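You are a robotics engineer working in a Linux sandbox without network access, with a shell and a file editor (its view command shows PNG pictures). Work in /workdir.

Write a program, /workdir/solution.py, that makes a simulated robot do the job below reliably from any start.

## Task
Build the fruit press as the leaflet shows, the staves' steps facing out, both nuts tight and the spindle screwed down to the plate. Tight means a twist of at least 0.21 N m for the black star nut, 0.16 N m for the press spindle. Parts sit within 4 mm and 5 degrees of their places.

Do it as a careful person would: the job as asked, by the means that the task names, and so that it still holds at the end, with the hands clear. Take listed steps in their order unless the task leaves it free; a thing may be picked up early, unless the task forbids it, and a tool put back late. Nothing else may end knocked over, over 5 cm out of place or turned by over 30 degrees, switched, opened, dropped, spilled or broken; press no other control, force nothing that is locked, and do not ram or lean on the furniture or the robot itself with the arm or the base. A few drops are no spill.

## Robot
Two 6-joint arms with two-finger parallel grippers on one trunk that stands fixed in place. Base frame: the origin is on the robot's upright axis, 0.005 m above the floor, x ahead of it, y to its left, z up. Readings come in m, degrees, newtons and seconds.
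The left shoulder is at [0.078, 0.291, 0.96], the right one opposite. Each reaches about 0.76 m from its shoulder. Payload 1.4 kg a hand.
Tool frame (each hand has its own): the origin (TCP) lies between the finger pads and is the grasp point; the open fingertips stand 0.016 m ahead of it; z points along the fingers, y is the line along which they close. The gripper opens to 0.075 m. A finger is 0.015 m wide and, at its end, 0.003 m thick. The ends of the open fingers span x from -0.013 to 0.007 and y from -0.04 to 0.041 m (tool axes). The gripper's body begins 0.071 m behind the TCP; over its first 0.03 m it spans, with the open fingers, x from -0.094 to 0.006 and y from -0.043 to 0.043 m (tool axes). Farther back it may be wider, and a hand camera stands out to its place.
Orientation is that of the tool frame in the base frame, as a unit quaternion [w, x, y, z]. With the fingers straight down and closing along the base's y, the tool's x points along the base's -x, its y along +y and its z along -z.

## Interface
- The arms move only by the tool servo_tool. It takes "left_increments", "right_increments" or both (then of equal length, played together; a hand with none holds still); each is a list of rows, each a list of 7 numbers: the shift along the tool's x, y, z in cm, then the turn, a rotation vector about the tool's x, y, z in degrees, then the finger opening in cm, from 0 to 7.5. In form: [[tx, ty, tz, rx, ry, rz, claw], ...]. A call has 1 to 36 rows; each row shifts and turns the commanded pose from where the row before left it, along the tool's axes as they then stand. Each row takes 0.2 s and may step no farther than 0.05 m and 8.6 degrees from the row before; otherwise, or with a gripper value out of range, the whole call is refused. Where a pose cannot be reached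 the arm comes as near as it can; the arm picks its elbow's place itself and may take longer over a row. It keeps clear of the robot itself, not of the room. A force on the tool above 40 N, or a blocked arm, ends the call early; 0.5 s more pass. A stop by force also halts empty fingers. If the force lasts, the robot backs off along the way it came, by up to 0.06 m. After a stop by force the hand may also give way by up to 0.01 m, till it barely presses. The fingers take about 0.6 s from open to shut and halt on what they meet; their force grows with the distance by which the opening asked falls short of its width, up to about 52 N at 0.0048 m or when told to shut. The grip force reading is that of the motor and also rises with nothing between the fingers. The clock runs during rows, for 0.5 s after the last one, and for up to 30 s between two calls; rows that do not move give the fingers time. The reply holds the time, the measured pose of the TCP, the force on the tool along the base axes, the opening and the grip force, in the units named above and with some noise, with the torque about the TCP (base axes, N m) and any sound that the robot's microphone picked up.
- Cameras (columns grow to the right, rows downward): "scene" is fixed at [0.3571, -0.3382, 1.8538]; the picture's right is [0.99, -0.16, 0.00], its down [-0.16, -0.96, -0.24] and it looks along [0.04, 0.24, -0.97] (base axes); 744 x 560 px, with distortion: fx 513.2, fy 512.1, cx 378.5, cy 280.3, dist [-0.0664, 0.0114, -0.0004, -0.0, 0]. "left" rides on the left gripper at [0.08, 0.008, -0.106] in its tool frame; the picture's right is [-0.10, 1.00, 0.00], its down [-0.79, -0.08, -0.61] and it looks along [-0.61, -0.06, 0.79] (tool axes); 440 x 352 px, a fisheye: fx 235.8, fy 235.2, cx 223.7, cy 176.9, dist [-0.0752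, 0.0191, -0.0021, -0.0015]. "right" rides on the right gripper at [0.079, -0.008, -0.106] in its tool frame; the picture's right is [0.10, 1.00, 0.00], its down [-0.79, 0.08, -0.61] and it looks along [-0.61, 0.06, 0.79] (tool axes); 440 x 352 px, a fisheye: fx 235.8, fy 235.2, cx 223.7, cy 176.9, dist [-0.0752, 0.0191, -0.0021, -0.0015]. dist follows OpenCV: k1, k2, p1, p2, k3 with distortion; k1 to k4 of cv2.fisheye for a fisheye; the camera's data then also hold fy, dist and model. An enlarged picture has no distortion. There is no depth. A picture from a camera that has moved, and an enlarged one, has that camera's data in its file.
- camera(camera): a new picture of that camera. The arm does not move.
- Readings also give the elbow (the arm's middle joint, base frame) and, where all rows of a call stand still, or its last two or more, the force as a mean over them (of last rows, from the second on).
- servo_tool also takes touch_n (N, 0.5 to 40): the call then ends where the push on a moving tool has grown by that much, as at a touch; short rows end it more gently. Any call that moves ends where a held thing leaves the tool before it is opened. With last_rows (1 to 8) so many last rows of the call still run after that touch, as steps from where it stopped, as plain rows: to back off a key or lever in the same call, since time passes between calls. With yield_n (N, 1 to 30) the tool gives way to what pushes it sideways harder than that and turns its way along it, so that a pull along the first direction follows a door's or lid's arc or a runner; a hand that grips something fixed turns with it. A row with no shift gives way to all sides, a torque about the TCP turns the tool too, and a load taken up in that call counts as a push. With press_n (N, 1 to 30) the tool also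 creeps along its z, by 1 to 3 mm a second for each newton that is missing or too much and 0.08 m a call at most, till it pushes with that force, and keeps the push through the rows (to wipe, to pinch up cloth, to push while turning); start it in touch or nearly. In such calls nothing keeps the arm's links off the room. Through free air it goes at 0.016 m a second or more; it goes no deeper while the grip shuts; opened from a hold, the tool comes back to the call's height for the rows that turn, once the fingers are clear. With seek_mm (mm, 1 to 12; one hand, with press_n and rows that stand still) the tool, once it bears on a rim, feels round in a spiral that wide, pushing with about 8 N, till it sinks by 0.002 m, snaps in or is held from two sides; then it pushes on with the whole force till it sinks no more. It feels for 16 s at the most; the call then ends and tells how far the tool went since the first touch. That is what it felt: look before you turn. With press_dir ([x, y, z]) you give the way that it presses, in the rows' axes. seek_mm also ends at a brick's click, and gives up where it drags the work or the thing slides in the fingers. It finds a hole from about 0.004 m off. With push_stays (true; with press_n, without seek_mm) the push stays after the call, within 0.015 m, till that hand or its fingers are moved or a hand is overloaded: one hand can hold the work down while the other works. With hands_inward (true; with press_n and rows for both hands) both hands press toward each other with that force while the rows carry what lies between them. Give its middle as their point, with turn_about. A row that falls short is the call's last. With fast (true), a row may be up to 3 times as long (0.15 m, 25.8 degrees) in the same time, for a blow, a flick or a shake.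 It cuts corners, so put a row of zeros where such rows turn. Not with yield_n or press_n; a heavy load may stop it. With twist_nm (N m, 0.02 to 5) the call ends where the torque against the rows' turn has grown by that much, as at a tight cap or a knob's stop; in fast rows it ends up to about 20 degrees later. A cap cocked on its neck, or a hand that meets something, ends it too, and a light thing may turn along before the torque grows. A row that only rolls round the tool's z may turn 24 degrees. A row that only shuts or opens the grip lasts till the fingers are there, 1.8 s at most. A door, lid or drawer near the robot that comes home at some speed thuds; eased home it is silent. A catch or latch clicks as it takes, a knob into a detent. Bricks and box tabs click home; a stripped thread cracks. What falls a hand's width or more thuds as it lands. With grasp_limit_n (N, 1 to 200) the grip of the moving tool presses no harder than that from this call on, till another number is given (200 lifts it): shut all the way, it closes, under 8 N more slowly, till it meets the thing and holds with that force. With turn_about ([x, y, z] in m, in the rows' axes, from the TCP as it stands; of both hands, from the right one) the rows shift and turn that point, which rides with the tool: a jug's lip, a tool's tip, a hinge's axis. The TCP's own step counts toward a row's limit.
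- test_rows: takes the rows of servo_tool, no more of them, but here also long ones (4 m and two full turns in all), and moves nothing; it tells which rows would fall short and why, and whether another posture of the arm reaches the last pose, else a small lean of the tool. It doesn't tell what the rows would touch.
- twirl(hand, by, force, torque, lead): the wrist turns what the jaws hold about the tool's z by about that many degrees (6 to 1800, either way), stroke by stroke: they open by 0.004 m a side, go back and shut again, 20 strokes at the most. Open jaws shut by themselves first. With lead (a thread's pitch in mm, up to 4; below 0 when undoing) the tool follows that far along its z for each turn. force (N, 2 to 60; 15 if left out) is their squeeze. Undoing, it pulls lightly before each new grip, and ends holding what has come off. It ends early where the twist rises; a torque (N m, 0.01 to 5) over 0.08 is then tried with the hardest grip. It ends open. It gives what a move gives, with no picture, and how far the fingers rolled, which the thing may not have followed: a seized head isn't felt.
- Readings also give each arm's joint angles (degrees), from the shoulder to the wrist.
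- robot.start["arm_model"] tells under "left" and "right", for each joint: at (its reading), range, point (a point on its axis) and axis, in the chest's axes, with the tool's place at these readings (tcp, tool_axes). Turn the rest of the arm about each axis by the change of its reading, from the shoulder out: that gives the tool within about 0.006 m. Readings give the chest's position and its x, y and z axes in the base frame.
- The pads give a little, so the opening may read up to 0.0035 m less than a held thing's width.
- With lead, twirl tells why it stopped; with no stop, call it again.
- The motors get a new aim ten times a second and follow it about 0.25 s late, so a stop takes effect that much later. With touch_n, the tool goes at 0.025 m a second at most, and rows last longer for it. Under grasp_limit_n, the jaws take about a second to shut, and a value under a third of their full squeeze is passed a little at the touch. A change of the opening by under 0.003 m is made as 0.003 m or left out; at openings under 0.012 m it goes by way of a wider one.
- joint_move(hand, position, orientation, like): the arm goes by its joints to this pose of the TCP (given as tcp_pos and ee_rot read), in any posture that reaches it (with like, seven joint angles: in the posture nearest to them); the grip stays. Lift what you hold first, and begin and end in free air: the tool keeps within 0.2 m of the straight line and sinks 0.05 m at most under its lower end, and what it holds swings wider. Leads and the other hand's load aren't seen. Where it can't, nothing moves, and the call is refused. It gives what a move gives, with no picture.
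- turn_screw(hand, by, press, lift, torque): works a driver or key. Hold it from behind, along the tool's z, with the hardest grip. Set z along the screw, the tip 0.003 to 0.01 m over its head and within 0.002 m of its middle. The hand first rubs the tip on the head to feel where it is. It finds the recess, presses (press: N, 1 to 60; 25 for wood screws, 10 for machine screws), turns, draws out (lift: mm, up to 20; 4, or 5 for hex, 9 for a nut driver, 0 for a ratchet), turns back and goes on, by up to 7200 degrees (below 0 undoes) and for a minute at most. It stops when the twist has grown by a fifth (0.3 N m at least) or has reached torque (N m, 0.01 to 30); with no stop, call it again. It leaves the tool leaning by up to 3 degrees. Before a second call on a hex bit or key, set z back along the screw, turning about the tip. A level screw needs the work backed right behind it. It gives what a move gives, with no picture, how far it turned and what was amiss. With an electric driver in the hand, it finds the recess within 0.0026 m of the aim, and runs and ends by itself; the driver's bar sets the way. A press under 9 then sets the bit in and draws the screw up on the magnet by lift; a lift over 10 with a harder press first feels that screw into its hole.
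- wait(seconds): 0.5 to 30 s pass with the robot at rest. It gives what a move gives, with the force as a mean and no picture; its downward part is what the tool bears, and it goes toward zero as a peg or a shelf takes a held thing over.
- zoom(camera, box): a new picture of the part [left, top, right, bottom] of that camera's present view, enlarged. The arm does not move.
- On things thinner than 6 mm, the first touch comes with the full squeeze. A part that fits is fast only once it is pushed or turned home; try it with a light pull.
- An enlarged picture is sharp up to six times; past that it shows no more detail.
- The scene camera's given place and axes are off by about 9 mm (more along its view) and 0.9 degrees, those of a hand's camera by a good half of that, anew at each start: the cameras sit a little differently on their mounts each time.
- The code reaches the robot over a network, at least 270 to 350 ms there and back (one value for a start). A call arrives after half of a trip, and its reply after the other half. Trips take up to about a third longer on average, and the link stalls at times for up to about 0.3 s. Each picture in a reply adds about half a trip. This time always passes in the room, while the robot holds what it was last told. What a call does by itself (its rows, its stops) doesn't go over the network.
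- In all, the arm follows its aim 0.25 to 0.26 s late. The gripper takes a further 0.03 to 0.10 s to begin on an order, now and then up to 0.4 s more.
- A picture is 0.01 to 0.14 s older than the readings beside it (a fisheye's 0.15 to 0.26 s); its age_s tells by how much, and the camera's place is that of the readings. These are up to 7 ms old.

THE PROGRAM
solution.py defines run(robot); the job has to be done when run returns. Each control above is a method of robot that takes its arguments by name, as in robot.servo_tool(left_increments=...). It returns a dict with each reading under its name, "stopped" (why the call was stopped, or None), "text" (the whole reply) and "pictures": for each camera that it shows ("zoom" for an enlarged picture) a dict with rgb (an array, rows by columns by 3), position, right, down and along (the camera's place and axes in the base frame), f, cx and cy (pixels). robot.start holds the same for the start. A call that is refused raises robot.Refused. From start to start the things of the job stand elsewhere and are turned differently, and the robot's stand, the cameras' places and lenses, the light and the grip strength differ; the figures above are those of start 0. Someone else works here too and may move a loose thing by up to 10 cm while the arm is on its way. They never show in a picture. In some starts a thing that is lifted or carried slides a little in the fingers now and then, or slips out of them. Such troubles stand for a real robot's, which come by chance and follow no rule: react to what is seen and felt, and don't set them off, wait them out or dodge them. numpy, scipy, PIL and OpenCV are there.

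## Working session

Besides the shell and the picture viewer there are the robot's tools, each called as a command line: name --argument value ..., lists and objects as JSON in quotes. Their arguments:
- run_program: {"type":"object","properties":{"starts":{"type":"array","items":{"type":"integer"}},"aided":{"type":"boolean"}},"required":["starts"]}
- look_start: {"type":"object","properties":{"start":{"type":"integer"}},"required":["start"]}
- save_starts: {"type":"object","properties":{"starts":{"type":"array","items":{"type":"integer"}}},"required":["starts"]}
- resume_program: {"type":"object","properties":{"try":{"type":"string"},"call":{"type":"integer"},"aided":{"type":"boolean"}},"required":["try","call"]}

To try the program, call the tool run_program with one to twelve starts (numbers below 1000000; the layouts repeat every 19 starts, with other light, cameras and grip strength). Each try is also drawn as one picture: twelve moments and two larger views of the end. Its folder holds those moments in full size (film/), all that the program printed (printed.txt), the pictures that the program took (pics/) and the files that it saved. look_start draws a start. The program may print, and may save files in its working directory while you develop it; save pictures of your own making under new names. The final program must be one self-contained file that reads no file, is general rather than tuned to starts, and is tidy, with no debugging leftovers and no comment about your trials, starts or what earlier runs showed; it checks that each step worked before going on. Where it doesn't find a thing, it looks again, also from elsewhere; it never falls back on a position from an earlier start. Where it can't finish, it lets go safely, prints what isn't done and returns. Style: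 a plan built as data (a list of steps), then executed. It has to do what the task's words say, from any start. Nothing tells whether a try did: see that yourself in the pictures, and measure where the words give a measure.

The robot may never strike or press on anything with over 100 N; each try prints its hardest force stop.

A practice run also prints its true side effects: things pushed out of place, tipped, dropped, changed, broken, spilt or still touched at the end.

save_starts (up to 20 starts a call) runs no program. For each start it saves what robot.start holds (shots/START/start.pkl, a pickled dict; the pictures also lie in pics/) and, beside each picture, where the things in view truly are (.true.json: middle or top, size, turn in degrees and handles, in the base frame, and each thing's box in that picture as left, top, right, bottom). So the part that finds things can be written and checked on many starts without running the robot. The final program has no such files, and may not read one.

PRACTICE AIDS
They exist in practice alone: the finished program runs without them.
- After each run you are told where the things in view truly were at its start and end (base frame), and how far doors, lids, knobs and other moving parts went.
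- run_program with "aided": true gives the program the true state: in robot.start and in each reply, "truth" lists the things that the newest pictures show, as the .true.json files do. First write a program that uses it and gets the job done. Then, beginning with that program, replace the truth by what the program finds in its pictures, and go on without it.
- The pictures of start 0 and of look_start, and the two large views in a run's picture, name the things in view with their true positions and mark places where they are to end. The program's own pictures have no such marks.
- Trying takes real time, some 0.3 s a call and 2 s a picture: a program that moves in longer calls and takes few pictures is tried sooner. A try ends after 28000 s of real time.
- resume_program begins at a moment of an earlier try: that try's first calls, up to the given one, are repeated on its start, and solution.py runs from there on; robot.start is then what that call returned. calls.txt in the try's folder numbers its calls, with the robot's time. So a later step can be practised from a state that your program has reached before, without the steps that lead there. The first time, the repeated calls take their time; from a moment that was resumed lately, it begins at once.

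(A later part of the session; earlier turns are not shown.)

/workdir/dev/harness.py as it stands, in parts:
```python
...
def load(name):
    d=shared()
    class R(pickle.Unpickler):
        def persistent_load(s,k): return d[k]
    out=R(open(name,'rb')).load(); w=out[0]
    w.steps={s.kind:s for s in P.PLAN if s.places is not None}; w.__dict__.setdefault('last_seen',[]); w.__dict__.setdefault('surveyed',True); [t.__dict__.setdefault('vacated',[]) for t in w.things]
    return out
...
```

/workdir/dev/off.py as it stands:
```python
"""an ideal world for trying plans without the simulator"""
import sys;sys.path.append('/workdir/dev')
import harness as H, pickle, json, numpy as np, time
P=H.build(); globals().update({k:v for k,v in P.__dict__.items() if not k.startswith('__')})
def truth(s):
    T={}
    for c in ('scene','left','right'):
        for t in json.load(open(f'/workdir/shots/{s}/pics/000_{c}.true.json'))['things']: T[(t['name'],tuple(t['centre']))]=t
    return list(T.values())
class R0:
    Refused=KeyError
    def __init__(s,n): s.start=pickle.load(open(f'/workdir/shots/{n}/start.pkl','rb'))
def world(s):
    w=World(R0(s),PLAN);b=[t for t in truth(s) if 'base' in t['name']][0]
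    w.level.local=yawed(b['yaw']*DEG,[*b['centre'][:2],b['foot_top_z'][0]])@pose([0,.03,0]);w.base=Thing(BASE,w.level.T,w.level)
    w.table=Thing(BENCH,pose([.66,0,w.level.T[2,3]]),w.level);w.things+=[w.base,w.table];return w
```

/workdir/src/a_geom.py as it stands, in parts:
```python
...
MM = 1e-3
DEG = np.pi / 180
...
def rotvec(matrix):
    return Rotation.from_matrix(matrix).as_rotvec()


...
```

run_program --starts '[8,27,1018,26,49]'

```text
start 8: the program ran to its end; ended at 1626 s after 862 calls; force stops 0; side effects: none; picture: runs/045_start8/film.png
truly, at the start (base frame, m): fruit press base middle [0.555, -0.17, 0.84], turned -51.0 degrees; white juice cup middle [0.337, -0.053, 0.754], turned -146.0 degrees; oak stave middle [0.631, 0.243, 0.784], turned 0.0 degrees; oak stave middle [0.69, 0.313, 0.784], turned 70.0 degrees; oak stave middle [0.53, 0.084, 0.784], turned -75.0 degrees; oak stave middle [0.416, -0.014, 0.784], turned 163.0 degrees; oak stave middle [0.764, 0.305, 0.784], turned -117.0 degrees; oak stave middle [0.68, -0.07, 0.784], turned 83.0 degrees; oak stave middle [0.807, -0.019, 0.784], turned -83.0 degrees; oak stave middle [0.458, 0.1, 0.784], turned 123.0 degrees; wide black hoop middle [0.879, 0.099, 0.745], turned -30.0 degrees; narrow steel hoop middle [0.414, -0.366, 0.745], turned -138.0 degrees; oak pressing plate middle [0.323, -0.233, 0.785], turned -160.0 degrees; red crossbar middle [0.17, -0.167, 0.748], turned -142.0 degrees; black star nut middle [0.478, 0.034, 0.745], turned -176.0 degrees; black star nut middle [0.373, 0.017, 0.745], turned 34.0 degrees
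truly, at the end (base frame, m): fruit press base middle [0.555, -0.17, 0.84], turned -51.0 degrees; white juice cup middle [0.489, -0.223, 0.77], turned -110.0 degrees; oak stave middle [0.623, -0.114, 0.846], turned -51.0 degrees; oak stave middle [0.541, -0.106, 0.846], turned 39.0 degrees; oak stave middle [0.637, -0.157, 0.846], turned -96.0 degrees; oak stave middle [0.533, -0.188, 0.846], turned 129.0 degrees; oak stave middle [0.615, -0.196, 0.846], turned -141.0 degrees; oak stave middle [0.584, -0.092, 0.846], turned -6.0 degrees; oak stave middle [0.573, -0.209, 0.846], turned 174.0 degrees; oak stave middle [0.52, -0.144, 0.846], turned 84.0 degrees; wide black hoop middle [0.879, 0.099, 0.745], turned -30.0 degrees; narrow steel hoop middle [0.613, 0.115, 0.769], turned -48.0 degrees; oak pressing plate middle [0.323, -0.233, 0.785], turned -160.0 degrees; red crossbar middle [0.17, -0.167, 0.748], turned -142.0 degrees; black star nut middle [0.478, 0.034, 0.745], turned -176.0 degrees; black star nut middle [0.373, 0.017, 0.745], turned 34.0 degrees
  return _methods._mean(a, axis=axis, dtype=dtype,
  ret = ret.dtype.type(ret / rcount)

start 27: the program ran to its end; ended at 1632 s after 853 calls; force stops 0; side effects: none; picture: runs/045_start27/film.png
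truly, at the start (base frame, m): fruit press base middle [0.555, -0.17, 0.84], turned -51.0 degrees; white juice cup middle [0.337, -0.053, 0.753], turned -146.0 degrees; oak stave middle [0.631, 0.243, 0.784], turned 0.0 degrees; oak stave middle [0.69, 0.312, 0.784], turned 70.0 degrees; oak stave middle [0.53, 0.084, 0.784], turned -75.0 degrees; oak stave middle [0.416, -0.014, 0.784], turned 163.0 degrees; oak stave middle [0.765, 0.305, 0.784], turned -117.0 degrees; oak stave middle [0.68, -0.07, 0.784], turned 83.0 degrees; oak stave middle [0.807, -0.019, 0.784], turned -83.0 degrees; oak stave middle [0.458, 0.1, 0.784], turned 123.0 degrees; wide black hoop middle [0.879, 0.099, 0.744], turned -30.0 degrees; narrow steel hoop middle [0.413, -0.366, 0.744], turned -138.0 degrees; oak pressing plate middle [0.323, -0.233, 0.784], turned -160.0 degrees; red crossbar middle [0.17, -0.167, 0.747], turned -142.0 degrees; black star nut middle [0.478, 0.034, 0.744], turned -176.0 degrees; black star nut middle [0.373, 0.017, 0.744], turned 34.0 degrees
truly, at the end (base frame, m): fruit press base middle [0.555, -0.17, 0.84], turned -51.0 degrees; white juice cup middle [0.49, -0.224, 0.769], turned -100.0 degrees; oak stave middle [0.624, -0.114, 0.846], turned -51.0 degrees; oak stave middle [0.541, -0.106, 0.846], turned 37.0 degrees; oak stave middle [0.637, -0.157, 0.846], turned -96.0 degrees; oak stave middle [0.533, -0.188, 0.846], turned 130.0 degrees; oak stave middle [0.615, -0.196, 0.846], turned -141.0 degrees; oak stave middle [0.584, -0.092, 0.846], turned -6.0 degrees; oak stave middle [0.572, -0.209, 0.846], turned 174.0 degrees; oak stave middle [0.52, -0.145, 0.846], turned 84.0 degrees; wide black hoop middle [0.879, 0.099, 0.744], turned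 -30.0 degrees; narrow steel hoop middle [0.616, 0.116, 0.768], turned -48.0 degrees; oak pressing plate middle [0.323, -0.233, 0.784], turned -160.0 degrees; red crossbar middle [0.17, -0.167, 0.747], turned -142.0 degrees; black star nut middle [0.478, 0.034, 0.744], turned -176.0 degrees; black star nut middle [0.373, 0.017, 0.744], turned 34.0 degrees
  return _methods._mean(a, axis=axis, dtype=dtype,
  ret = ret.dtype.type(ret / rcount)

start 1018: the program ran to its end; ended at 2175 s after 1198 calls; force stops 0; side effects: none; picture: runs/045_start1018/film.png
truly, at the start (base frame, m): fruit press base middle [0.658, -0.108, 0.853], turned -96.0 degrees; white juice cup middle [0.468, -0.175, 0.767], turned 165.0 degrees; oak stave middle [0.472, 0.15, 0.797], turned -128.0 degrees; oak stave middle [0.588, 0.392, 0.797], turned -167.0 degrees; oak stave middle [0.659, 0.328, 0.797], turned -69.0 degrees; oak stave middle [0.752, 0.04, 0.797], turned -161.0 degrees; oak stave middle [0.485, 0.222, 0.797], turned -16.0 degrees; oak stave middle [0.502, -0.031, 0.797], turned -106.0 degrees; oak stave middle [0.553, 0.319, 0.797], turned 165.0 degrees; oak stave middle [0.631, 0.113, 0.797], turned 138.0 degrees; wide black hoop middle [0.796, 0.252, 0.758], turned -10.0 degrees; narrow steel hoop middle [0.781, -0.43, 0.758], turned -165.0 degrees; oak pressing plate middle [0.548, -0.319, 0.798], turned -64.0 degrees; red crossbar middle [0.413, -0.4, 0.761], turned 89.0 degrees; black star nut middle [0.491, -0.086, 0.758], turned 144.0 degrees; black star nut middle [0.513, 0.032, 0.758], turned -26.0 degrees
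truly, at the end (base frame, m): fruit press base middle [0.57, -0.104, 0.853], turned -97.0 degrees; white juice cup middle [0.486, -0.091, 0.783], turned -158.0 degrees; oak stave middle [0.592, -0.165, 0.859], turned 173.0 degrees; oak stave middle [0.554, -0.143, 0.859], turned 128.0 degrees; oak stave middle [0.608, -0.05, 0.859], turned -7.0 degrees; oak stave middle [0.564, -0.062, 0.859], turned 38.0 degrees; oak stave middle [0.646, -0.072, 0.859], turned -52.0 degrees; oak stave middle [0.658, -0.115, 0.859], turned -97.0 degrees; oak stave middle [0.635, -0.154, 0.859], turned -143.0 degrees; oak stave middle [0.542, -0.1, 0.859], turned 83.0 degrees; wide black hoop middle [0.796, 0.252, 0.758], turned -10.0 degrees; narrow steel hoop middle [0.781, -0.43, 0.758], turned -165.0 degrees; oak pressing plate middle [0.627, 0.372, 0.798], turned 82.0 degrees; red crossbar middle [0.413, -0.4, 0.761], turned 89.0 degrees; black star nut middle [0.562, 0.47, 0.758], turned -180.0 degrees; black star nut middle [0.518, 0.385, 0.758], turned -90.0 degrees
  return _methods._mean(a, axis=axis, dtype=dtype,
  ret = ret.dtype.type(ret / rcount)

start 26: the program ran to its end; ended at 3969 s after 2051 calls; force stops 0; side effects: none; picture: runs/045_start26/film.png
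truly, at the start (base frame, m): fruit press base middle [0.557, -0.081, 0.834], turned -128.0 degrees; white juice cup middle [0.383, -0.03, 0.748], turned 42.0 degrees; oak stave middle [0.675, 0.328, 0.778], turned -42.0 degrees; oak stave middle [0.744, 0.278, 0.778], turned -22.0 degrees; oak stave middle [0.418, 0.087, 0.778], turned -146.0 degrees; oak stave middle [0.833, 0.246, 0.778], turned -6.0 degrees; oak stave middle [0.677, 0.06, 0.75], turned 60.0 degrees; oak stave middle [0.792, -0.027, 0.778], turned -38.0 degrees; oak stave middle [0.498, 0.186, 0.778], turned 42.0 degrees; oak stave middle [0.477, 0.132, 0.778], turned -76.0 degrees; wide black hoop middle [0.75, 0.093, 0.739], turned -128.0 degrees; narrow steel hoop middle [0.501, -0.377, 0.739], turned -125.0 degrees; oak pressing plate middle [0.387, -0.267, 0.779], turned -113.0 degrees; red crossbar middle [0.174, -0.247, 0.742], turned -141.0 degrees; black star nut middle [0.469, 0.06, 0.739], turned -45.0 degrees; black star nut middle [0.434, 0.015, 0.739], turned -113.0 degrees
truly, at the end (base frame, m): fruit press base middle [0.502, -0.053, 0.834], turned -125.0 degrees; white juice cup middle [0.433, -0.003, 0.764], turned -42.0 degrees; oak stave middle [0.56, -0.023, 0.84], turned -35.0 degrees; oak stave middle [0.517, -0.013, 0.84], turned 10.0 degrees; oak stave middle [0.493, -0.118, 0.84], turned 145.0 degrees; oak stave middle [0.574, -0.104, 0.84], turned -125.0 degrees; oak stave middle [0.469, -0.081, 0.84], turned 100.0 degrees; oak stave middle [0.537, -0.127, 0.84], turned -170.0 degrees; oak stave middle [0.479, -0.037, 0.84], turned 55.0 degrees; oak stave middle [0.584, -0.06, 0.84], turned -80.0 degrees; wide black hoop middle [0.75, 0.093, 0.739], turned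 -128.0 degrees; narrow steel hoop middle [0.583, 0.154, 0.763], turned -173.0 degrees; oak pressing plate middle [0.459, -0.283, 0.779], turned 171.0 degrees; red crossbar middle [0.174, -0.247, 0.742], turned -141.0 degrees; black star nut middle [0.472, 0.149, 0.739], turned -135.0 degrees; black star nut middle [0.352, -0.177, 0.739], turned 136.0 degrees
  return _methods._mean(a, axis=axis, dtype=dtype,
  ret = ret.dtype.type(ret / rcount)

start 49: the program ran to its end; ended at 1762 s after 1010 calls; force stops 0; side effects: none; picture: runs/045_start49/film.png
truly, at the start (base frame, m): fruit press base middle [0.658, -0.108, 0.851], turned -96.0 degrees; white juice cup middle [0.468, -0.175, 0.765], turned 165.0 degrees; oak stave middle [0.472, 0.15, 0.795], turned -128.0 degrees; oak stave middle [0.588, 0.392, 0.795], turned -167.0 degrees; oak stave middle [0.659, 0.328, 0.795], turned -69.0 degrees; oak stave middle [0.752, 0.04, 0.795], turned -161.0 degrees; oak stave middle [0.485, 0.222, 0.795], turned -16.0 degrees; oak stave middle [0.502, -0.031, 0.795], turned -106.0 degrees; oak stave middle [0.553, 0.319, 0.795], turned 165.0 degrees; oak stave middle [0.631, 0.113, 0.795], turned 138.0 degrees; wide black hoop middle [0.796, 0.252, 0.756], turned -10.0 degrees; narrow steel hoop middle [0.781, -0.43, 0.756], turned -165.0 degrees; oak pressing plate middle [0.548, -0.319, 0.796], turned -64.0 degrees; red crossbar middle [0.413, -0.4, 0.759], turned 89.0 degrees; black star nut middle [0.491, -0.086, 0.756], turned 144.0 degrees; black star nut middle [0.513, 0.032, 0.756], turned -26.0 degrees
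truly, at the end (base frame, m): fruit press base middle [0.569, -0.103, 0.851], turned -98.0 degrees; white juice cup middle [0.486, -0.09, 0.781], turned -159.0 degrees; oak stave middle [0.591, -0.166, 0.857], turned 170.0 degrees; oak stave middle [0.634, -0.154, 0.857], turned -143.0 degrees; oak stave middle [0.608, -0.05, 0.857], turned -9.0 degrees; oak stave middle [0.565, -0.061, 0.857], turned 37.0 degrees; oak stave middle [0.646, -0.072, 0.857], turned -52.0 degrees; oak stave middle [0.657, -0.116, 0.857], turned -96.0 degrees; oak stave middle [0.552, -0.143, 0.857], turned 128.0 degrees; oak stave middle [0.542, -0.099, 0.857], turned 82.0 degrees; wide black hoop middle [0.796, 0.252, 0.756], turned -10.0 degrees; narrow steel hoop middle [0.781, -0.43, 0.756], turned -165.0 degrees; oak pressing plate middle [0.612, 0.375, 0.796], turned 114.0 degrees; red crossbar middle [0.413, -0.4, 0.759], turned 89.0 degrees; black star nut middle [0.563, 0.471, 0.756], turned -179.0 degrees; black star nut middle [0.673, 0.219, 0.756], turned 1.0 degrees
  return _methods._mean(a, axis=axis, dtype=dtype,
  ret = ret.dtype.type(ret / rcount)
```

```bash
cd /workdir; ./tr 045 170 30; for s in 8 27 1018 26 49; do echo == $s; grep "drag\|gripped [a-z]* hoop\|gripped plate" runs/045_start$s/log.txt | sed 's/  */ /g' | cut -c1-110 | awk '{k=$1} k!=p{if(l)print l} {l=$0;p=k} END{print l}'; done
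```

```text
== 1018 real 2427 cpu 367 MB 325
[791 1422] TROUBLE stave 7 the stave has slid in the fingers insert_stave:328, insert:319, lower:266, line_up:227]
[845 1525] TROUBLE stave 7 the stave has slid in the fingers insert_stave:328, insert:319, lower:266, line_up:227]
[1059 1949] TROUBLE stave 8 the stave is not where it was expected insert_stave:328, insert:318, fetch:182, take:166, free_part:117, draw_near:101, rake_near:92, drag_nea
   1x[1094 2018] searched [0.63 0.06 0.79] 2 []
[1198 2171] The press is built.
== 26 real 5225 cpu 1791 MB 346
[681 1223] TROUBLE stave 7 the steel hoop is not where it was expected insert_stave:328, insert:318, fetch:182, take:166, free_part:117, draw_near:101, rake_near:93, put_
   1x[702 1252] searched [ 0.48 -0.28 0.77] 2 []
[819 1516] TROUBLE stave 7 the stave is not where it was expected insert_stave:328, insert:318, fetch:182, take:169, pick_up:76, reach_for:36, see:53]
   1x[844 1571] searched [ 0.77 -0.06 0.77] 2 []
[860 1613] TROUBLE stave 7 the stave is not where it was expected insert_stave:328, insert:318, fetch:182, take:169, pick_up:76, reach_for:36, see:53]
   1x[883 1660] searched [ 0.77 -0.06 0.77] 2 []
[899 1704] TROUBLE stave 7 the stave is not where it was expected insert_stave:328, insert:318, fetch:182, take:169, pick_up:76, reach_for:36, see:53]
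   1x[922 1751] searched [ 0.77 -0.06 0.77] 2 []
[952 1821] TROUBLE stave 7 the fingers did not close properly on the stave insert_stave:328, insert:318, fetch:182, take:169, pick_up:77, take_hold:69]
[967 1836] suspect stave 0.002 195.9 [-0.03 -0.07 0. ]
   1x[990 1882] searched [ 0.78 -0.07 0.77] 2 []
[1272 2472] TROUBLE stave 8 the stave is not where it was expected insert_stave:328, insert:318, fetch:182, take:166, free_part:117, draw_near:101, rake_near:92, drag_nea
   1x[1313 2547] searched [ 0.78 -0.08 0.77] 2 []
[1428 2752] TROUBLE stave 8 the stave is not where it was expected insert_stave:328, insert:318, fetch:182, take:166, free_part:117, draw_near:101, rake_near:92, drag_nea
   1x[1473 2836] searched [ 0.79 -0.07 0.77] 2 []
[1504 2916] TROUBLE stave 8 the stave is not where it was expected insert_stave:328, insert:318, fetch:182, take:166, free_part:117, draw_near:101, rake_near:92, drag_nea
   1x[1543 2993] searched [ 0.79 -0.07 0.77] 2 []
[1576 3076] TROUBLE stave 8 the stave is not where it was expected insert_stave:328, insert:318, fetch:182, take:166, free_part:117, draw_near:101, rake_near:92, drag_nea
   1x[1616 3153] searched [ 0.79 -0.07 0.77] 2 []
[1648 3235] TROUBLE stave 8 the stave is not where it was expected insert_stave:328, insert:318, fetch:182, take:166, free_part:117, draw_near:101, rake_near:92, drag_nea
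   1x[1685 3308] searched [ 0.79 -0.07 0.77] 2 []
[1716 3387] TROUBLE stave 8 the stave is not where it was expected insert_stave:328, insert:318, fetch:182, take:166, free_part:117, draw_near:101, rake_near:92, drag_nea
   1x[1757 3467] searched [ 0.79 -0.07 0.77] 2 []
[1913 3759] TROUBLE stave 8 the stave is not where it was expected insert_stave:328, insert:318, fetch:182, take:175, put_down:122, see:53]
   1x[1934 3790] searched [ 0.35 -0.27 0.77] 2 []
[2051 3964] The press is built.
== 27 real 1878 cpu 404 MB 328
   2x[126 223] searched [ 0.04 -0.33 0.75] 0 []
[853 1628] The press is built.
== 49 real 1903 cpu 310 MB 331
[694 1189] TROUBLE stave 7 the stave has slid in the fingers insert_stave:328, insert:319, lower:266, line_up:227]
[864 1538] TROUBLE stave 8 the stave is not where it was expected insert_stave:328, insert:318, fetch:182, take:166, free_part:117, draw_near:101, rake_near:92, drag_near
   1x[897 1593] searched [0.65 0.08 0.78] 2 []
[1010 1758] The press is built.
== 8 real 1815 cpu 369 MB 365
   1x[128 230] searched [ 0.19 -0.18 0.75] 2 []
[862 1619] The press is built.
== 8
[655 1227] drag left plate 3.921 0.662 [-103.92 60. 0. ] 0.0 12 32 [-23.52 88.29 36.71 -16.97 9.24 101.95]
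[664 1279] gripped steel hoop 3 8.6 9.7 0.002
[690 1327] gripped steel hoop 27 8.6 9.5 0.001
[715 1371] gripped steel hoop 37 8.6 9.7 0.001
[718 1374] drag left steel hoop 5.592 0.671 [-112.76 41.04 0. ] 8.329 14 0 [-26.89 73.62 48.43 -5.16 -12.32 -7
== 27
[637 1214] drag left plate 4.018 0.699 [-103.92 60. 0. ] 0.0 12 32 [-23.76 88.54 36.24 -16.69 9.03 102.02]
[653 1272] gripped steel hoop 3 8.6 9.5 0.003
[676 1310] gripped steel hoop 354 2.6 3.4 0.001
[708 1382] gripped steel hoop 37 8.6 9.5 0.001
[711 1385] drag left steel hoop 5.628 0.738 [-112.76 41.04 0. ] 8.307 14 0 [-27.09 73.54 48.57 -5.45 -12.32 -7
== 1018
[982 1762] drag left plate 2.656 0.496 [-68.94 57.85 0. ] 0.0 8 32 [-20.19 68.9 59.66 -11.54 9.33 74.65]
[997 1824] gripped plate 414 26.0 25.1 0.002
[1034 1902] gripped plate 276 26.0 24.8 0.002
[1037 1905] drag left plate 2.08 0.39 [-128.03 22.57 0. ] 0.0 26 0 [-11.06 80.75 49.68 -24.83 9.21 -77.39]
[1059 1949] TROUBLE stave 8 in its pocket, step outward the stave is not where it was expected ['run:86', 'ins
== 26
[594 1018] drag left plate 15.678 8.878 [-46.98 -17.1 0. ] 0.0 40 32 [-11.77 92.46 37.12 -34.15 11.13 -72.6 ]
[605 1074] gripped steel hoop 278 2.6 3.6 0.001
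[637 1134] gripped steel hoop 37 8.6 9.7 0.001
[640 1137] drag right steel hoop 14.011 9.33 [-25.71 -30.64 0. ] 8.239 14 0 [ 7.72 71.16 52.53 -4.9 -38.44 -18
[990 1882] drag left plate 2.05 0.27 [-88.63 -15.63 0. ] 0.0 26 0 [ -0.23 82.44 51.09 -25.87 -7.4 -100.65]
[1001 1934] gripped steel hoop 354 2.6 3.6 0.001
[1035 2002] gripped steel hoop 32 8.6 9.7 0.001
[1038 2005] drag left steel hoop 2.275 0.414 [-76.6 64.28 0. ] 2.589 14 0 [-2.36 72.27 52.01 5.16 0.53 2.98]
[1175 2227] drag left plate 17.388 13.222 [-27.36 -75.18 0. ] 0.0 40 0 [-10.71 81.3 43.89 -13.32 34.79 90.01]
[1188 2289] gripped plate 392 26.0 24.8 0.002
[1191 2292] drag left plate 18.543 13.693 [-20. -34.64 0. ] 0.0 40 0 [-13.88 92.05 36.63 -33.44 -16.08 -75.5 ]
[1206 2327] drag left plate 14.219 13.169 [ -8.68 -49.24 0. ] 0.0 12 0 [-10.57 87.6 41.87 -22.33 9.15 -95.4 ]
[1242 2396] drag right plate 8.087 4.446 [-64.28 -76.6 0. ] 0.0 12 32 [ 15.03 81.26 34.1 -7.89 -32.74 -33.04]
[1256 2456] gripped plate 460 26.0 24.8 0.002
[1259 2459] drag right plate 4.063 3.222 [-107.25 -89.99 0. ] -0.0 17 0 [ 13.16 78.5 44.85 -17.22 -24.64 -29.6
[1272 2472] TROUBLE stave 8 in its pocket, step outward the stave is not where it was expected ['run:86', 'ins
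[1321 2547] drag right plate 14.634 13.048 [-17.32 -10. 0. ] 0.0 17 0 [ 11.14 88.54 36.9 -21.17 -7.49 101.37]
[1331 2607] gripped steel hoop 29 8.6 9.7 0.002
[1358 2645] gripped steel hoop 29 8.6 9.7 0.0
[1384 2682] gripped steel hoop 28 8.6 9.4 0.001
[1414 2737] gripped steel hoop 34 8.6 9.7 0.001
[1417 2740] drag right steel hoop 10.155 4.728 [-103.92 -60. 0. ] 5.203 14 15 [ 12.62 80.21 31.02 14.18 -20.95
[1428 2752] TROUBLE stave 8 in its pocket, step outward the stave is not where it was expected ['run:86', 'ins
[1481 2836] drag right plate 13.899 12.815 [-17.32 -10. 0. ] 0.0 17 0 [ 10.97 86.1 42.14 -23.95 -7.57 101.32]
[1492 2902] gripped steel hoop 34 8.6 9.7 0.001
[1495 2905] drag right steel hoop 7.411 4.136 [-91.93 -77.13 0. ] 5.008 14 15 [ 12.06 75.18 41.81 8.09 -21.89 
[1504 2916] TROUBLE stave 8 in its pocket, step outward the stave is not where it was expected ['run:86', 'ins
[1551 2993] drag right plate 13.924 12.817 [-17.32 -10. 0. ] 0.0 17 0 [ 11. 86.24 41.82 -23.77 -7.57 101.33]
[1564 3061] gripped steel hoop 34 8.6 9.7 0.002
[1567 3064] drag right steel hoop 7.673 4.123 [-91.93 -77.13 0. ] 5.001 14 15 [ 12.16 75.76 39.86 10.1 -21.61 
[1576 3076] TROUBLE stave 8 in its pocket, step outward the stave is not where it was expected ['run:86', 'ins
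[1624 3153] drag right plate 13.964 12.83 [-17.32 -10. 0. ] 0.0 17 0 [ 11.03 86.42 41.47 -23.59 -7.56 101.32]
[1636 3220] gripped steel hoop 34 8.6 9.7 0.002
[1639 3223] drag right steel hoop 7.654 4.151 [-91.93 -77.13 0. ] 5.011 14 15 [ 12.03 75.77 40.12 9.63 -21.75 
[1648 3235] TROUBLE stave 8 in its pocket, step outward the stave is not where it was expected ['run:86', 'ins
[1693 3308] drag right plate 13.91 8.654 [-38.57 -45.96 0. ] -0.0 17 32 [ 19.3 81.15 31.08 10.39 7.21 109.58]
[1704 3373] gripped steel hoop 34 8.6 9.7 0.002
[1707 3376] drag right steel hoop 7.304 4.08 [-91.93 -77.13 0. ] 4.995 14 15 [ 12.04 74.77 42.35 7.91 -21.89 -
[1716 3387] TROUBLE stave 8 in its pocket, step outward the stave is not where it was expected ['run:86', 'ins
[1765 3467] drag right plate 13.909 12.808 [-17.32 -10. 0. ] 0.0 17 0 [ 11.04 86.22 41.92 -23.82 -7.57 101.33]
[1776 3527] gripped steel hoop 28 8.6 9.4 0.001
[1802 3564] gripped steel hoop 29 8.6 9.7 0.001
[1833 3621] gripped steel hoop 34 8.6 9.7 0.001
[1836 3624] drag right steel hoop 7.637 4.081 [-91.93 -77.13 0. ] 4.991 14 15 [ 12.14 75.95 39.7 9.89 -21.64 -
== 49
[795 1370] drag left plate 2.66 0.3 [-86.6 50. 0. ] 0.0 12 32 [-19.93 69.24 59.34 -11.59 9.26 74.77]
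[807 1425] gripped plate 434 26.0 25.0 0.001
[840 1495] gripped plate 276 26.0 25.0 0.001
[843 1498] drag left plate 2.02 0.33 [-103.37 37.62 0. ] 0.0 26 0 [-11.67 80.87 50.04 -25.29 8.92 -77.44]
[864 1538] TROUBLE stave 8 in its pocket, step outward the stave is not where it was expected ['run:86', 'inse
```

```bash
cd /workdir; ./lr 045_start26 1492 1504 | cut -c1-140; ls runs/045_start26/o | awk -F_ '$1>=1492 && $1<=1504' | tr '\n' ' '; cat ov.py; ls runs/045_start26/pics | sed -n '1,3p'
```

```text
1492 gripped steel hoop 34 8.6 9.7 0.00
1495 in hand [0.02 0.33 -0.73 -0.28 -0.43 0.1 ] |1x 2 (0.72, 466)
1495 drag right steel hoop 7.41 4.13 [-91.93 -77.13 0. ] 5.00 14 15 [12.06 75.18 41.81 8.09 -21.89 -13.06]
1504 ways round [13, 5, 3, 11] |5x 2 (0.46, 478)
1504 Setback with stave 8 in its pocket, step outward: the stave is not where it was expected
1504 TROUBLE stave 8 in its pocket, step outward the stave is not where it was expected ['run:86', 'insert_stave:328', 'insert:318', 'fetch:
1495_274.jpg 1500_275.jpg 1500_276.jpg 1502_277.jpg 1502_278.jpg 1502_279.jpg """stack overlay sheets: ov.py RUN name-prefix..."""
import sys,glob,cv2,numpy as np
ims=[]
for a in sys.argv[2:]:
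    im=cv2.imread(sorted(glob.glob(f'/workdir/runs/{sys.argv[1]}/o/{a}*'))[0]); w=im.shape[1]; n=max(1,int(np.ceil(w/420-.01)))
    for r in range(int(np.ceil(im.shape[0]/420))):
        hh=im.shape[0]//int(np.ceil(im.shape[0]/420))
        ims+=[i for i in (im[r*hh:(r+1)*hh,k*(w//n):(k+1)*(w//n)] for k in range(n)) if i.mean()>3]
cols=min(3,len(ims)); H=max(i.shape[0] for i in ims); o=np.zeros((H*-(-len(ims)//cols),420*cols,3),np.uint8)
for k,i in enumerate(ims): o[k//cols*H:k//cols*H+i.shape[0],k%cols*420:k%cols*420+i.shape[1]]=i
cv2.imwrite('/workdir/v/a.png',o)
000_left.json
000_left.png
000_right.json
```

```bash
cd /workdir; python ov.py 045_start26 1500_275 1502_277 1502_279
```

```text
(no output)
```

View /workdir/v/a.png

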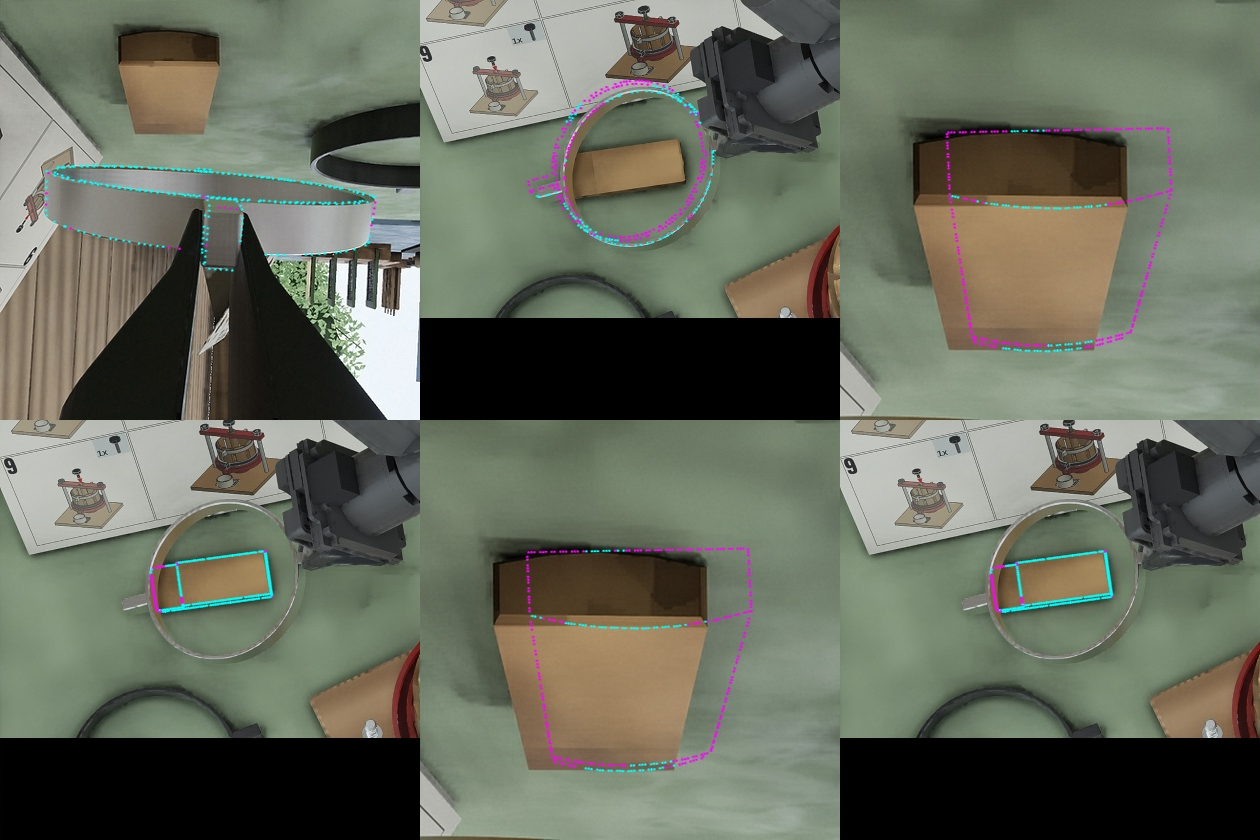

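```bash
cd /workdir/dev; cat > /tmp/t6.py <<'EOF'
import sys; sys.path.append('/workdir/dev')
from off import *
import glob
np.set_printoptions(precision=2,suppress=True,linewidth=220)
for f in sorted(glob.glob(f'/workdir/runs/{sys.argv[1]}/ck/*step*')):
    w=H.load(f)[0]
    a=w.arms[int(sys.argv[2])]
    print(f.split('/')[-1][:4], np.array([rotvec(l.local[:3,:3])[ax] for l,ax in zip(a.links,JOINT_AXES)])/DEG, (a.root.T[:3,3]/MM).round(1), rotvec(a.root.T[:3,:3])/DEG, (w.eye.frame.T[:3,3]/MM).round(1), (w.base.T[:3,3]/MM).round(1))
EOF
python /tmp/t6.py 045_start26 1; cd ..; ./lr 045_start26 637 681 settle| cut -c1-140; sed -n 95,205p src/a_geom.py
```

```text
0105 [-0.13  0.15  0.1   3.13  0.8  -3.19] [  67.2 -296.1  956.3] [-0.14 -0.79 -0.02] [ 426.4  200.1 1874.6] [ 575.6 -102.8  730.7]
0154 [-0.1   0.16 -0.27  3.52  0.77 -3.29] [  67.8 -295.3  956.4] [-0.16 -0.71 -0.02] [ 425.8  199.3 1877. ] [ 574.8 -101.9  732.1]
0225 [-0.15  0.16 -0.28  3.52  0.79 -3.37] [  67.4 -294.9  956.8] [-0.15 -0.72 -0.03] [ 425.8  199.3 1877.3] [ 575.  -102.2  732.2]
0290 [-0.12  0.14 -0.28  3.53  0.82 -3.33] [  67.4 -295.2  956.7] [-0.1  -0.71 -0.02] [ 426.   199.8 1877.4] [ 574.9 -102.4  732.5]
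0353 [-0.13  0.18 -0.34  3.57  0.81 -3.32] [  67.4 -295.1  956.8] [-0.13 -0.72 -0.03] [ 426.   199.8 1877.5] [ 575.2 -102.5  732.4]
0412 [-0.1   0.21 -0.41  3.61  0.79 -3.33] [  67.7 -295.7  956.7] [-0.1  -0.73 -0.02] [ 425.6  199.7 1877.6] [ 575.4 -102.3  732.8]
0500 [-0.1   0.23 -0.45  3.64  0.79 -3.33] [  67.6 -295.8  956.5] [-0.09 -0.74 -0.02] [ 425.8  199.8 1877.8] [ 575.6 -102.2  732.6]
0594 [-0.12  0.24 -0.41  3.62  0.79 -3.33] [  67.6 -295.6  956.6] [-0.08 -0.76 -0.02] [ 425.9  199.8 1877.9] [ 575.4 -102.3  732.8]
0710 [-0.02  0.44 -0.65  3.69  0.79 -3.24] [  67.2 -296.5  956.6] [-0.1  -0.77 -0.  ] [ 426.1  200.1 1878.3] [ 575.4 -101.9  732.9]
0852 [-0.03  0.44 -0.65  3.68  0.79 -3.23] [  67.2 -296.5  956.9] [-0.1  -0.77 -0.01] [ 426.1  200.  1878.5] [521.4 -72.3 733.7]
0891 [-0.03  0.44 -0.65  3.68  0.79 -3.23] [  67.2 -296.5  956.9] [-0.1  -0.77 -0.01] [ 426.1  200.  1878.5] [521.4 -72.3 733.8]
0930 [-0.03  0.44 -0.65  3.68  0.79 -3.23] [  67.2 -296.5  956.9] [-0.1  -0.77 -0.01] [ 426.1  200.  1878.5] [521.5 -72.3 733.8]
0990 [-0.04  0.54 -0.75  3.7   0.78 -3.23] [  67.  -296.5  956.8] [-0.1  -0.78 -0.01] [ 426.3  200.2 1878.5] [521.7 -72.1 733.9]
1175 [-0.03  0.59 -0.76  3.69  0.78 -3.23] [  67.  -296.5  956.8] [-0.12 -0.81 -0.01] [ 426.2  200.2 1878.5] [521.7 -72.1 733.3]
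1321 [-0.02  0.66 -0.75  3.66  0.79 -3.24] [  66.9 -296.4  956.9] [-0.08 -0.85 -0.  ] [ 426.   200.1 1878.6] [521.8 -72.  733.4]
1481 [-0.02  0.69 -0.76  3.66  0.81 -3.25] [  66.9 -296.2  957.1] [-0.05 -0.86 -0.  ] [ 426.   200.3 1878.8] [522.  -71.9 733.6]
1551 [-0.04  0.71 -0.75  3.66  0.81 -3.26] [  66.9 -296.2  957.2] [-0.04 -0.86 -0.01] [ 426.1  200.2 1878.8] [522.  -71.9 733.7]
1624 [-0.05  0.75 -0.76  3.65  0.82 -3.27] [  66.9 -296.1  957.3] [-0.02 -0.87 -0.01] [ 426.1  200.2 1878.8] [522.1 -71.9 733.7]
1693 [-0.06  0.77 -0.77  3.66  0.82 -3.29] [  66.8 -296.   957.4] [-0.   -0.88 -0.01] [ 426.2  200.2 1878.8] [522.1 -71.8 733.8]
1765 [-0.07  0.78 -0.78  3.66  0.82 -3.3 ] [  66.8 -296.   957.4] [ 0.   -0.89 -0.01] [ 426.3  200.2 1878.8] [522.2 -71.7 733.8]
1942 [-0.08  0.88 -0.84  3.66  0.83 -3.29] [  66.7 -296.1  957.7] [ 0.03 -0.91 -0.01] [ 426.3  200.3 1878.8] [522.4 -71.6 733.9]
2033 [-0.06  0.8  -0.82  3.67  0.81 -3.28] [  67.  -296.   957.8] [-0.02 -0.87 -0.01] [ 426.3  200.4 1878.8] [522.5 -71.6 733.2]
637 gripped steel hoop 37 8.6 9.7 0.00
640 in hand [-0.76 0.17 0.85 0.21 0.36 -0.35] |1x 2 (0.73, 492)
640 drag right steel hoop 14.01 9.33 [-25.71 -30.64 0. ] 8.23 14 0 [7.72 71.16 52.53 -4.9 -38.44 -18.33]
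651 ways round [59, 61] |8x 2 (0.59, 413)
667 ways round [99, 58] |1x 2 (0.7, 434)
681 Setback with stave 7 in its pocket, step outward: the steel hoop is not where it was expected |4x 2 (0.12, 469)
681 TROUBLE stave 7 in its pocket, step outward the steel hoop is not where it was expected ['run:86', 'insert_stave:328', 'insert:318', 'fe
def poses(place, R):
    T = np.zeros(np.broadcast_shapes(np.shape(place)[:-1], R.shape[:-2]) + (4, 4))
    T[..., :3, :3], T[..., :3, 3], T[..., 3, 3] = R, place, 1
    return T


def yawed(angle, place=(0, 0, 0)):
    return poses(place, axis_turn(2, angle))


def tool_axes(heading, lean, roll=0.0):
    """Fingers down, swung up by `lean` toward `heading`, then rolled about themselves."""
    return axis_turn(2, heading) @ axis_turn(1, np.pi - np.asarray(lean)) @ axis_turn(2, roll)


def grid(*values):
    return np.stack(np.meshgrid(*values, indexing="ij"), -1).reshape(-1, len(values))


UNKNOWN, TABLE, WOOD, RED, BLACK, STEEL, WHITE, BRASS, GREY, GLOSS = range(10)


def loft(rings, material, closed=False):
    """A solid through equal-sized rings of points (mm): (vertices, triangles, material)."""
    rings = np.array(rings, float) * MM
    k, n = rings.shape[:2]
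    index = np.arange(k * n).reshape(k, n)
    a, b = (index, np.roll(index, -1, 0)) if closed else (index[:-1], index[1:])
    c, d = np.roll(b, -1, 1), np.roll(a, -1, 1)
    faces = [np.stack([a, b, c], -1).reshape(-1, 3), np.stack([a, c, d], -1).reshape(-1, 3)]
    points = rings.reshape(-1, 3)
    if not closed:
        points = np.vstack([points, rings[0].mean(0), rings[-1].mean(0)])
        faces.append(np.c_[index[0], np.roll(index[0], -1), np.full(n, k * n)])
        faces.append(np.c_[np.roll(index[-1], -1), index[-1], np.full(n, k * n + 1)])
    faces = np.vstack(faces)
    return points, faces if np.linalg.det(points[faces]).sum() > 0 else faces[:, ::-1], material


def column(profile, material, n=32, at=(0, 0), phase=0.0):
    """A turned solid from (radius, height) pairs."""
    a = (np.arange(n) + phase) * 2 * np.pi / n
    return loft([np.c_[at[0] + r * np.cos(a), at[1] + r * np.sin(a), np.full(n, z)] for r, z in profile], material)


def ring(section, material, n=48, arc=None):
    """A closed section of (radius, height) pairs swept round the upright axis."""
    angles = np.linspace(*(arc or (0, 360)), n, endpoint=arc is not None) * DEG
    r, z = np.array(section, float).T
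    return loft([np.c_[r * np.cos(a), r * np.sin(a), z] for a in angles], material, arc is None)


def tube(r0, r1, z0, z1, material, n=48, arc=None):
    return ring([(r0, z0), (r1, z0), (r1, z1), (r0, z1)], material, n, arc)


def box(x0, x1, y0, y1, z0, z1, material):
    return loft([[(x0, y0, z), (x1, y0, z), (x1, y1, z), (x0, y1, z)] for z in (z0, z1)], material)


class Mesh:
    """Triangles with the edges that can show in a picture."""

    def __init__(self, solids):
        starts = np.cumsum([0] + [len(s[0]) for s in solids])
        self.points = np.vstack([s[0] for s in solids])
        self.faces = np.vstack([s[1] + k for s, k in zip(solids, starts)])
        self.material = np.concatenate([np.full(len(s[1]), s[2]) for s in solids])
        a, b, c = self.points[self.faces].transpose(1, 0, 2)
        self.normals = unit(np.cross(b - a, c - a) / MM ** 2)
        pairs = np.sort(np.stack([self.faces, np.roll(self.faces, -1, 1)], -1).reshape(-1, 2), 1)
        order = np.lexsort(pairs.T)
        sides = (order // 3).reshape(-1, 2)
        bend = (self.normals[sides[:, 0]] * self.normals[sides[:, 1]]).sum(1)
        keep = bend < np.cos(1 * DEG)
        self.edges, self.sides, self.crease = pairs[order[::2]][keep], sides[keep], bend[keep] < np.cos(28 * DEG)
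        self.centre = (self.points.min(0) + self.points.max(0)) / 2
        self.radius = norm(self.points - self.centre, axis=1).max()

    def scatter(self, count):
        """Random points on the faces, with the face that each lies on."""
        rng = np.random.default_rng(0)
        a, b, c = corners = self.points[self.faces].transpose(1, 0, 2)
        area = norm(np.cross(b - a, c - a), axis=1)
        face = rng.choice(len(area), count, p=area / area.sum())
        return np.einsum("nk,knj->nj", rng.dirichlet([1] * 3, count), corners[:, face]), face


def spread_out(points, count):
    """The indices of some of the points that lie far apart."""
    chosen, distance = [], norm(points - points.mean(0), axis=1) + 1e3
    for _ in range(min(count, len(points))):
        chosen.append(distance.argmax())
        distance = np.minimum(distance, norm(points - points[chosen[-1]], axis=1))
    return chosen


def slab(x0, x1, y0, y1, z0, z1, tilt=0):
    """The distance function of a box (mm), which may be tilted about the x axis."""
    c, s = np.cos(tilt * DEG), np.sin(tilt * DEG)
    return lambda x, y, z: beyond((x, x0, x1), (c * y + s * z, y0, y1), (c * z - s * y, z0, z1))


def drum(r0, r1, z0, z1, x0=0, y0=0):
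    """The distance function of an upright tube (mm), solid where r0 is 0."""
    return lambda x, y, z: beyond((np.sqrt((x - x0 * MM) ** 2 + (y - y0 * MM) ** 2), r0 or -r1, r1), (z, z0, z1))


def beyond(*limited):
    excess = np.array([np.maximum(low * MM - value, value - high * MM) for value, low, high in limited])
    return norm(np.maximum(excess, 0), axis=0) + np.minimum(excess.max(0), 0)
```

```bash
cd /workdir; grep -n "^def \|^class \|^[A-Z_, ]* = " src/c_vision.py; sed -n '/^class Belief/,/^class [A-Z][a-z]*:\s*$/p' src/c_vision.py | head -150
```

```text
5:class Frame:
22:class Belief:
37:        A = (np.eye(6) if axes is None else adjoint(inv(frame.T) @ axes)) * spread
54:        A = (adjoint(inv(pose(point))) @ self.link(frame, other))[:3]
81:SHADE = np.float32(1 / 8192)
84:def log_colours(rgb, gain=1, blur=0.7):
90:def white_balance(pixels):
102:def sample(image, uv):
110:class View:
148:        T = self.camera.T
153:class Rendering:
227:def edge_pixels(view, T, points, way):
235:LOOKS = np.array([
247:SOFTNESS = np.float32([0.2, 0.035, 0.05])
250:def same_stuff(a, b):
254:def likeness(colour, material):
261:class Edges:
311:GOOD_FIT, FAIR_FIT, POOR_FIT = 0.62, 0.56, 0.42
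314:def support(result):
319:def fit(belief, views, bodies, scenery=(), reach=0.006, most=300, guess=0.0):
340:        A = np.vstack([belief.link(edges.body, edges.view.camera) for edges, _, _ in found])
341:        PA = belief.P @ A.T
347:                J = edges.jacobian(local)
355:        P = belief.P - gain @ H @ PA.T
362:def best_fit(belief, views, bodies, scenery, reach, tries):
382:class Eye:
436:def camera_pose(picture):
class Belief:
    """The joint covariance of the errors of some frames (shifts along and turns about their own axes)."""

    def __init__(self):
        self.slots, self.P = {}, np.zeros((0, 0))

    def loosen(self, frame, mm, degrees, axes=None, keep=1.0):
        """Add doubt about a frame, given in its own axes or in those of the pose `axes`."""
        if frame not in self.slots:
            self.slots[frame] = slice(len(self.P), len(self.P) + 6)
            self.P = np.pad(self.P, (0, 6))
        slot = self.slots[frame]
        self.P[slot] *= keep
        self.P[:, slot] *= keep
        spread = np.r_[np.ones(3) * mm * MM, np.ones(3) * degrees * DEG]
        A = (np.eye(6) if axes is None else adjoint(inv(frame.T) @ axes)) * spread
        self.P[slot, slot] += A @ A.T
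        return self

    def reset(self, frame, mm, degrees, axes=None):
        return self.loosen(frame, mm, degrees, axes, keep=0.0)

    def link(self, frame, other):
        """How the errors move `frame` against `other`, in the axes of `frame`."""
        A, back = np.zeros((6, len(self.P))), inv(frame.T)
        mine, theirs = set(frame.chain()), set(other.chain())
        for part in (mine ^ theirs) & self.slots.keys():
            A[:, self.slots[part]] = adjoint(back @ part.T) * (1 if part in mine else -1)
        return A

    def doubt(self, frame, other, point=(0, 0, 0)):
        """The deviation (m) of a point of `frame` against `other`."""
        A = (adjoint(inv(pose(point))) @ self.link(frame, other))[:3]
        return np.sqrt(np.trace(A @ self.P @ A.T))

    def move(self, step):
        for frame, slot in self.slots.items():
            if step[slot].any():
                frame.local = frame.local @ pose(step[slot][:3], step[slot][3:])

    def observe(self, A, step, spread):
        """Take in that the errors, seen through the rows A, come to `step`, give or take `spread`."""
        gain = self.P @ A.T @ inv(A @ self.P @ A.T + spread ** 2 * np.eye(len(A)))
        self.move(gain @ step)
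        self.P = self.P - gain @ A @ self.P

    def draw(self, rng):
        spread, axes = np.linalg.eigh(self.P)
        return axes @ (np.sqrt(np.maximum(spread - 1e-12, 0)) * rng.normal(size=len(spread))) * (np.diag(self.P) > 0)

    def save(self):
        return self.P.copy(), [frame.local for frame in self.slots]

    def restore(self, saved):
        self.P = saved[0].copy()
        for frame, local in zip(self.slots, saved[1]):
            frame.local = local


SHADE = np.float32(1 / 8192)


def log_colours(rgb, gain=1, blur=0.7):
    """Brightness, red over green and green over blue, as logarithms counted in shades."""
    r, g, b = np.log(cv2.GaussianBlur(rgb * np.float32(gain), (0, 0), blur) / 150 + 0.08).transpose(2, 0, 1)
    return (np.dstack([(r + g + b) / 3, r - g, g - b]) / SHADE).astype(np.int16)


def white_balance(pixels):
    """The channel gains that bring the commonest green among the pixels, the table's, to its usual value."""
    pixels = pixels[::len(pixels) // 1500 + 1].astype(np.float32)
    r, g, b = np.log(pixels + 12).T
    green = (2 * g - r - b > 0.14) & (r < g + 0.02) & (r > g - 0.3) & (b < g + 0.02) & (g > 4.2)
    if green.sum() < 20:
        return None
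    tone = np.c_[g / 0.3, (r - g) / 0.03, (g - b) / 0.04][green]
    alike = np.abs(tone[:, None] - tone[::5]).max(2) < 1
    return np.float32([133, 152, 130]) / np.median(pixels[green][alike[:, alike.sum(0).argmax()]], 0)


def sample(image, uv):
    flat = uv.reshape(-1, 2).astype(np.float32)
    count = len(flat)
    flat = np.pad(flat, ((0, 256 - count % 256), (0, 0))).reshape(-1, 256, 2)
    out = cv2.remap(image, flat, None, cv2.INTER_LINEAR, borderMode=cv2.BORDER_REPLICATE)
    return out.reshape((-1,) + image.shape[2:])[:count].reshape(uv.shape[:-1] + image.shape[2:])


class View:
```

```bash
cd /workdir; ./lr 045_start26 712 820 "settle\|base shift"| cut -c1-140; ls runs/045_start26/o | awk -F_ '$1>=640 && $1<=822' | tr '\n' ' '
```

```text
717 ways round [48] |1x 2 (0.79, 242)
722 gripped nut 8 27.7 27.0 0.00 |1x 1 (0.75, 230)
725 in hand [-0.73 -0.15 1.82 -0.05 -0.71 -0.06] |1x 2 (0.84, 212)
738 ways round [48] |2x 2 (0.79, 243)
745 ways round [50] |1x 2 (0.79, 247)
750 gripped nut 5 27.7 27.0 0.00 |1x 1 (0.8, 246)
753 in hand [-0.09 -0.07 0.47 0.01 -1.04 0.04] |1x 2 (0.82, 232)
766 ways round [50] |2x 2 (0.8, 248)
777 pull 2 33.10 24.8 [-31.4 10.49 1.11 -0.2 -0.41 0.1 ] |2x 1 (0.73, 212)
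778 pull 5 20.35 24.8 [-19.66 5.39 0.58 2.58 3.54 -1.2 ]
779 pull 8 15.94 24.8 [-15.73 3.24 0.58 2.06 2.64 -1.41]
780 pull 11 13.27 24.8 [-13.21 2.36 0.39 1.56 2.02 -1.51]
781 pull 14 9.35 24.8 [-9.71 0.49 0.1 1.2 1.27 -1.41]
782 pull 17 6.59 24.8 [-7.2 -0.71 0.02 0.87 0.81 -1.52]
783 pull 20 6.74 24.8 [-7.4 -0.84 0.14 0.47 0.43 -1.48]
784 pull 23 -0.87 24.8 [-0.37 -3.82 0.41 -0.29 -0.78 -1.51]
800 pull 2 34.22 24.8 [-32.05 12.04 0.09 0.18 -0.25 0.16] |3x 1 (0.74, 211)
801 pull 5 18.89 24.8 [-18.06 5.59 -0.5 2.35 3.03 -0.88]
802 pull 8 15.09 24.8 [-14.51 4.2 -0.48 1.95 2.57 -1.25]
803 pull 11 12.66 24.8 [-12.26 3.27 -0.51 1.63 1.8 -1.28]
804 pull 14 9.37 24.8 [-9.26 1.89 -0.58 1.21 1.23 -1.2 ]
805 pull 17 5.79 24.8 [-5.96 0.45 -0.46 0.91 0.79 -1.29]
806 pull 20 2.86 24.8 [-3.32 -0.87 -0.75 0.45 0.1 -1.27]
811 plan stave 7.34 [(1), (199), (1016)] right 396 lean 72 3 |1x 2 (0.77, 457)
819 ways round [-17, -42] |3x 2 (0.27, 424)
819 Setback with stave 7 in its pocket, step outward: the stave is not where it was expected
819 TROUBLE stave 7 in its pocket, step outward the stave is not where it was expected ['run:86', 'insert_stave:328', 'insert:318', 'fetch:1
0640_102.jpg 0645_103.jpg 0645_104.jpg 0647_105.jpg 0647_106.jpg 0647_107.jpg 0649_108.jpg 0649_109.jpg 0649_110.jpg 0665_111.jpg 0671_112.jpg 0681_113.jpg 0681_114.jpg 0681_115.jpg 0684_116.jpg 0715_117.jpg 0720_118.jpg 0725_119.jpg 0729_120.jpg 0736_121.jpg 0743_122.jpg 0748_123.jpg 0753_124.jpg 0757_125.jpg 0764_126.jpg 0771_127.jpg 0774_128.jpg 0789_129.jpg 0794_130.jpg 0797_131.jpg 0811_132.jpg 0817_133.jpg 0817_134.jpg 0817_135.jpg 
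```

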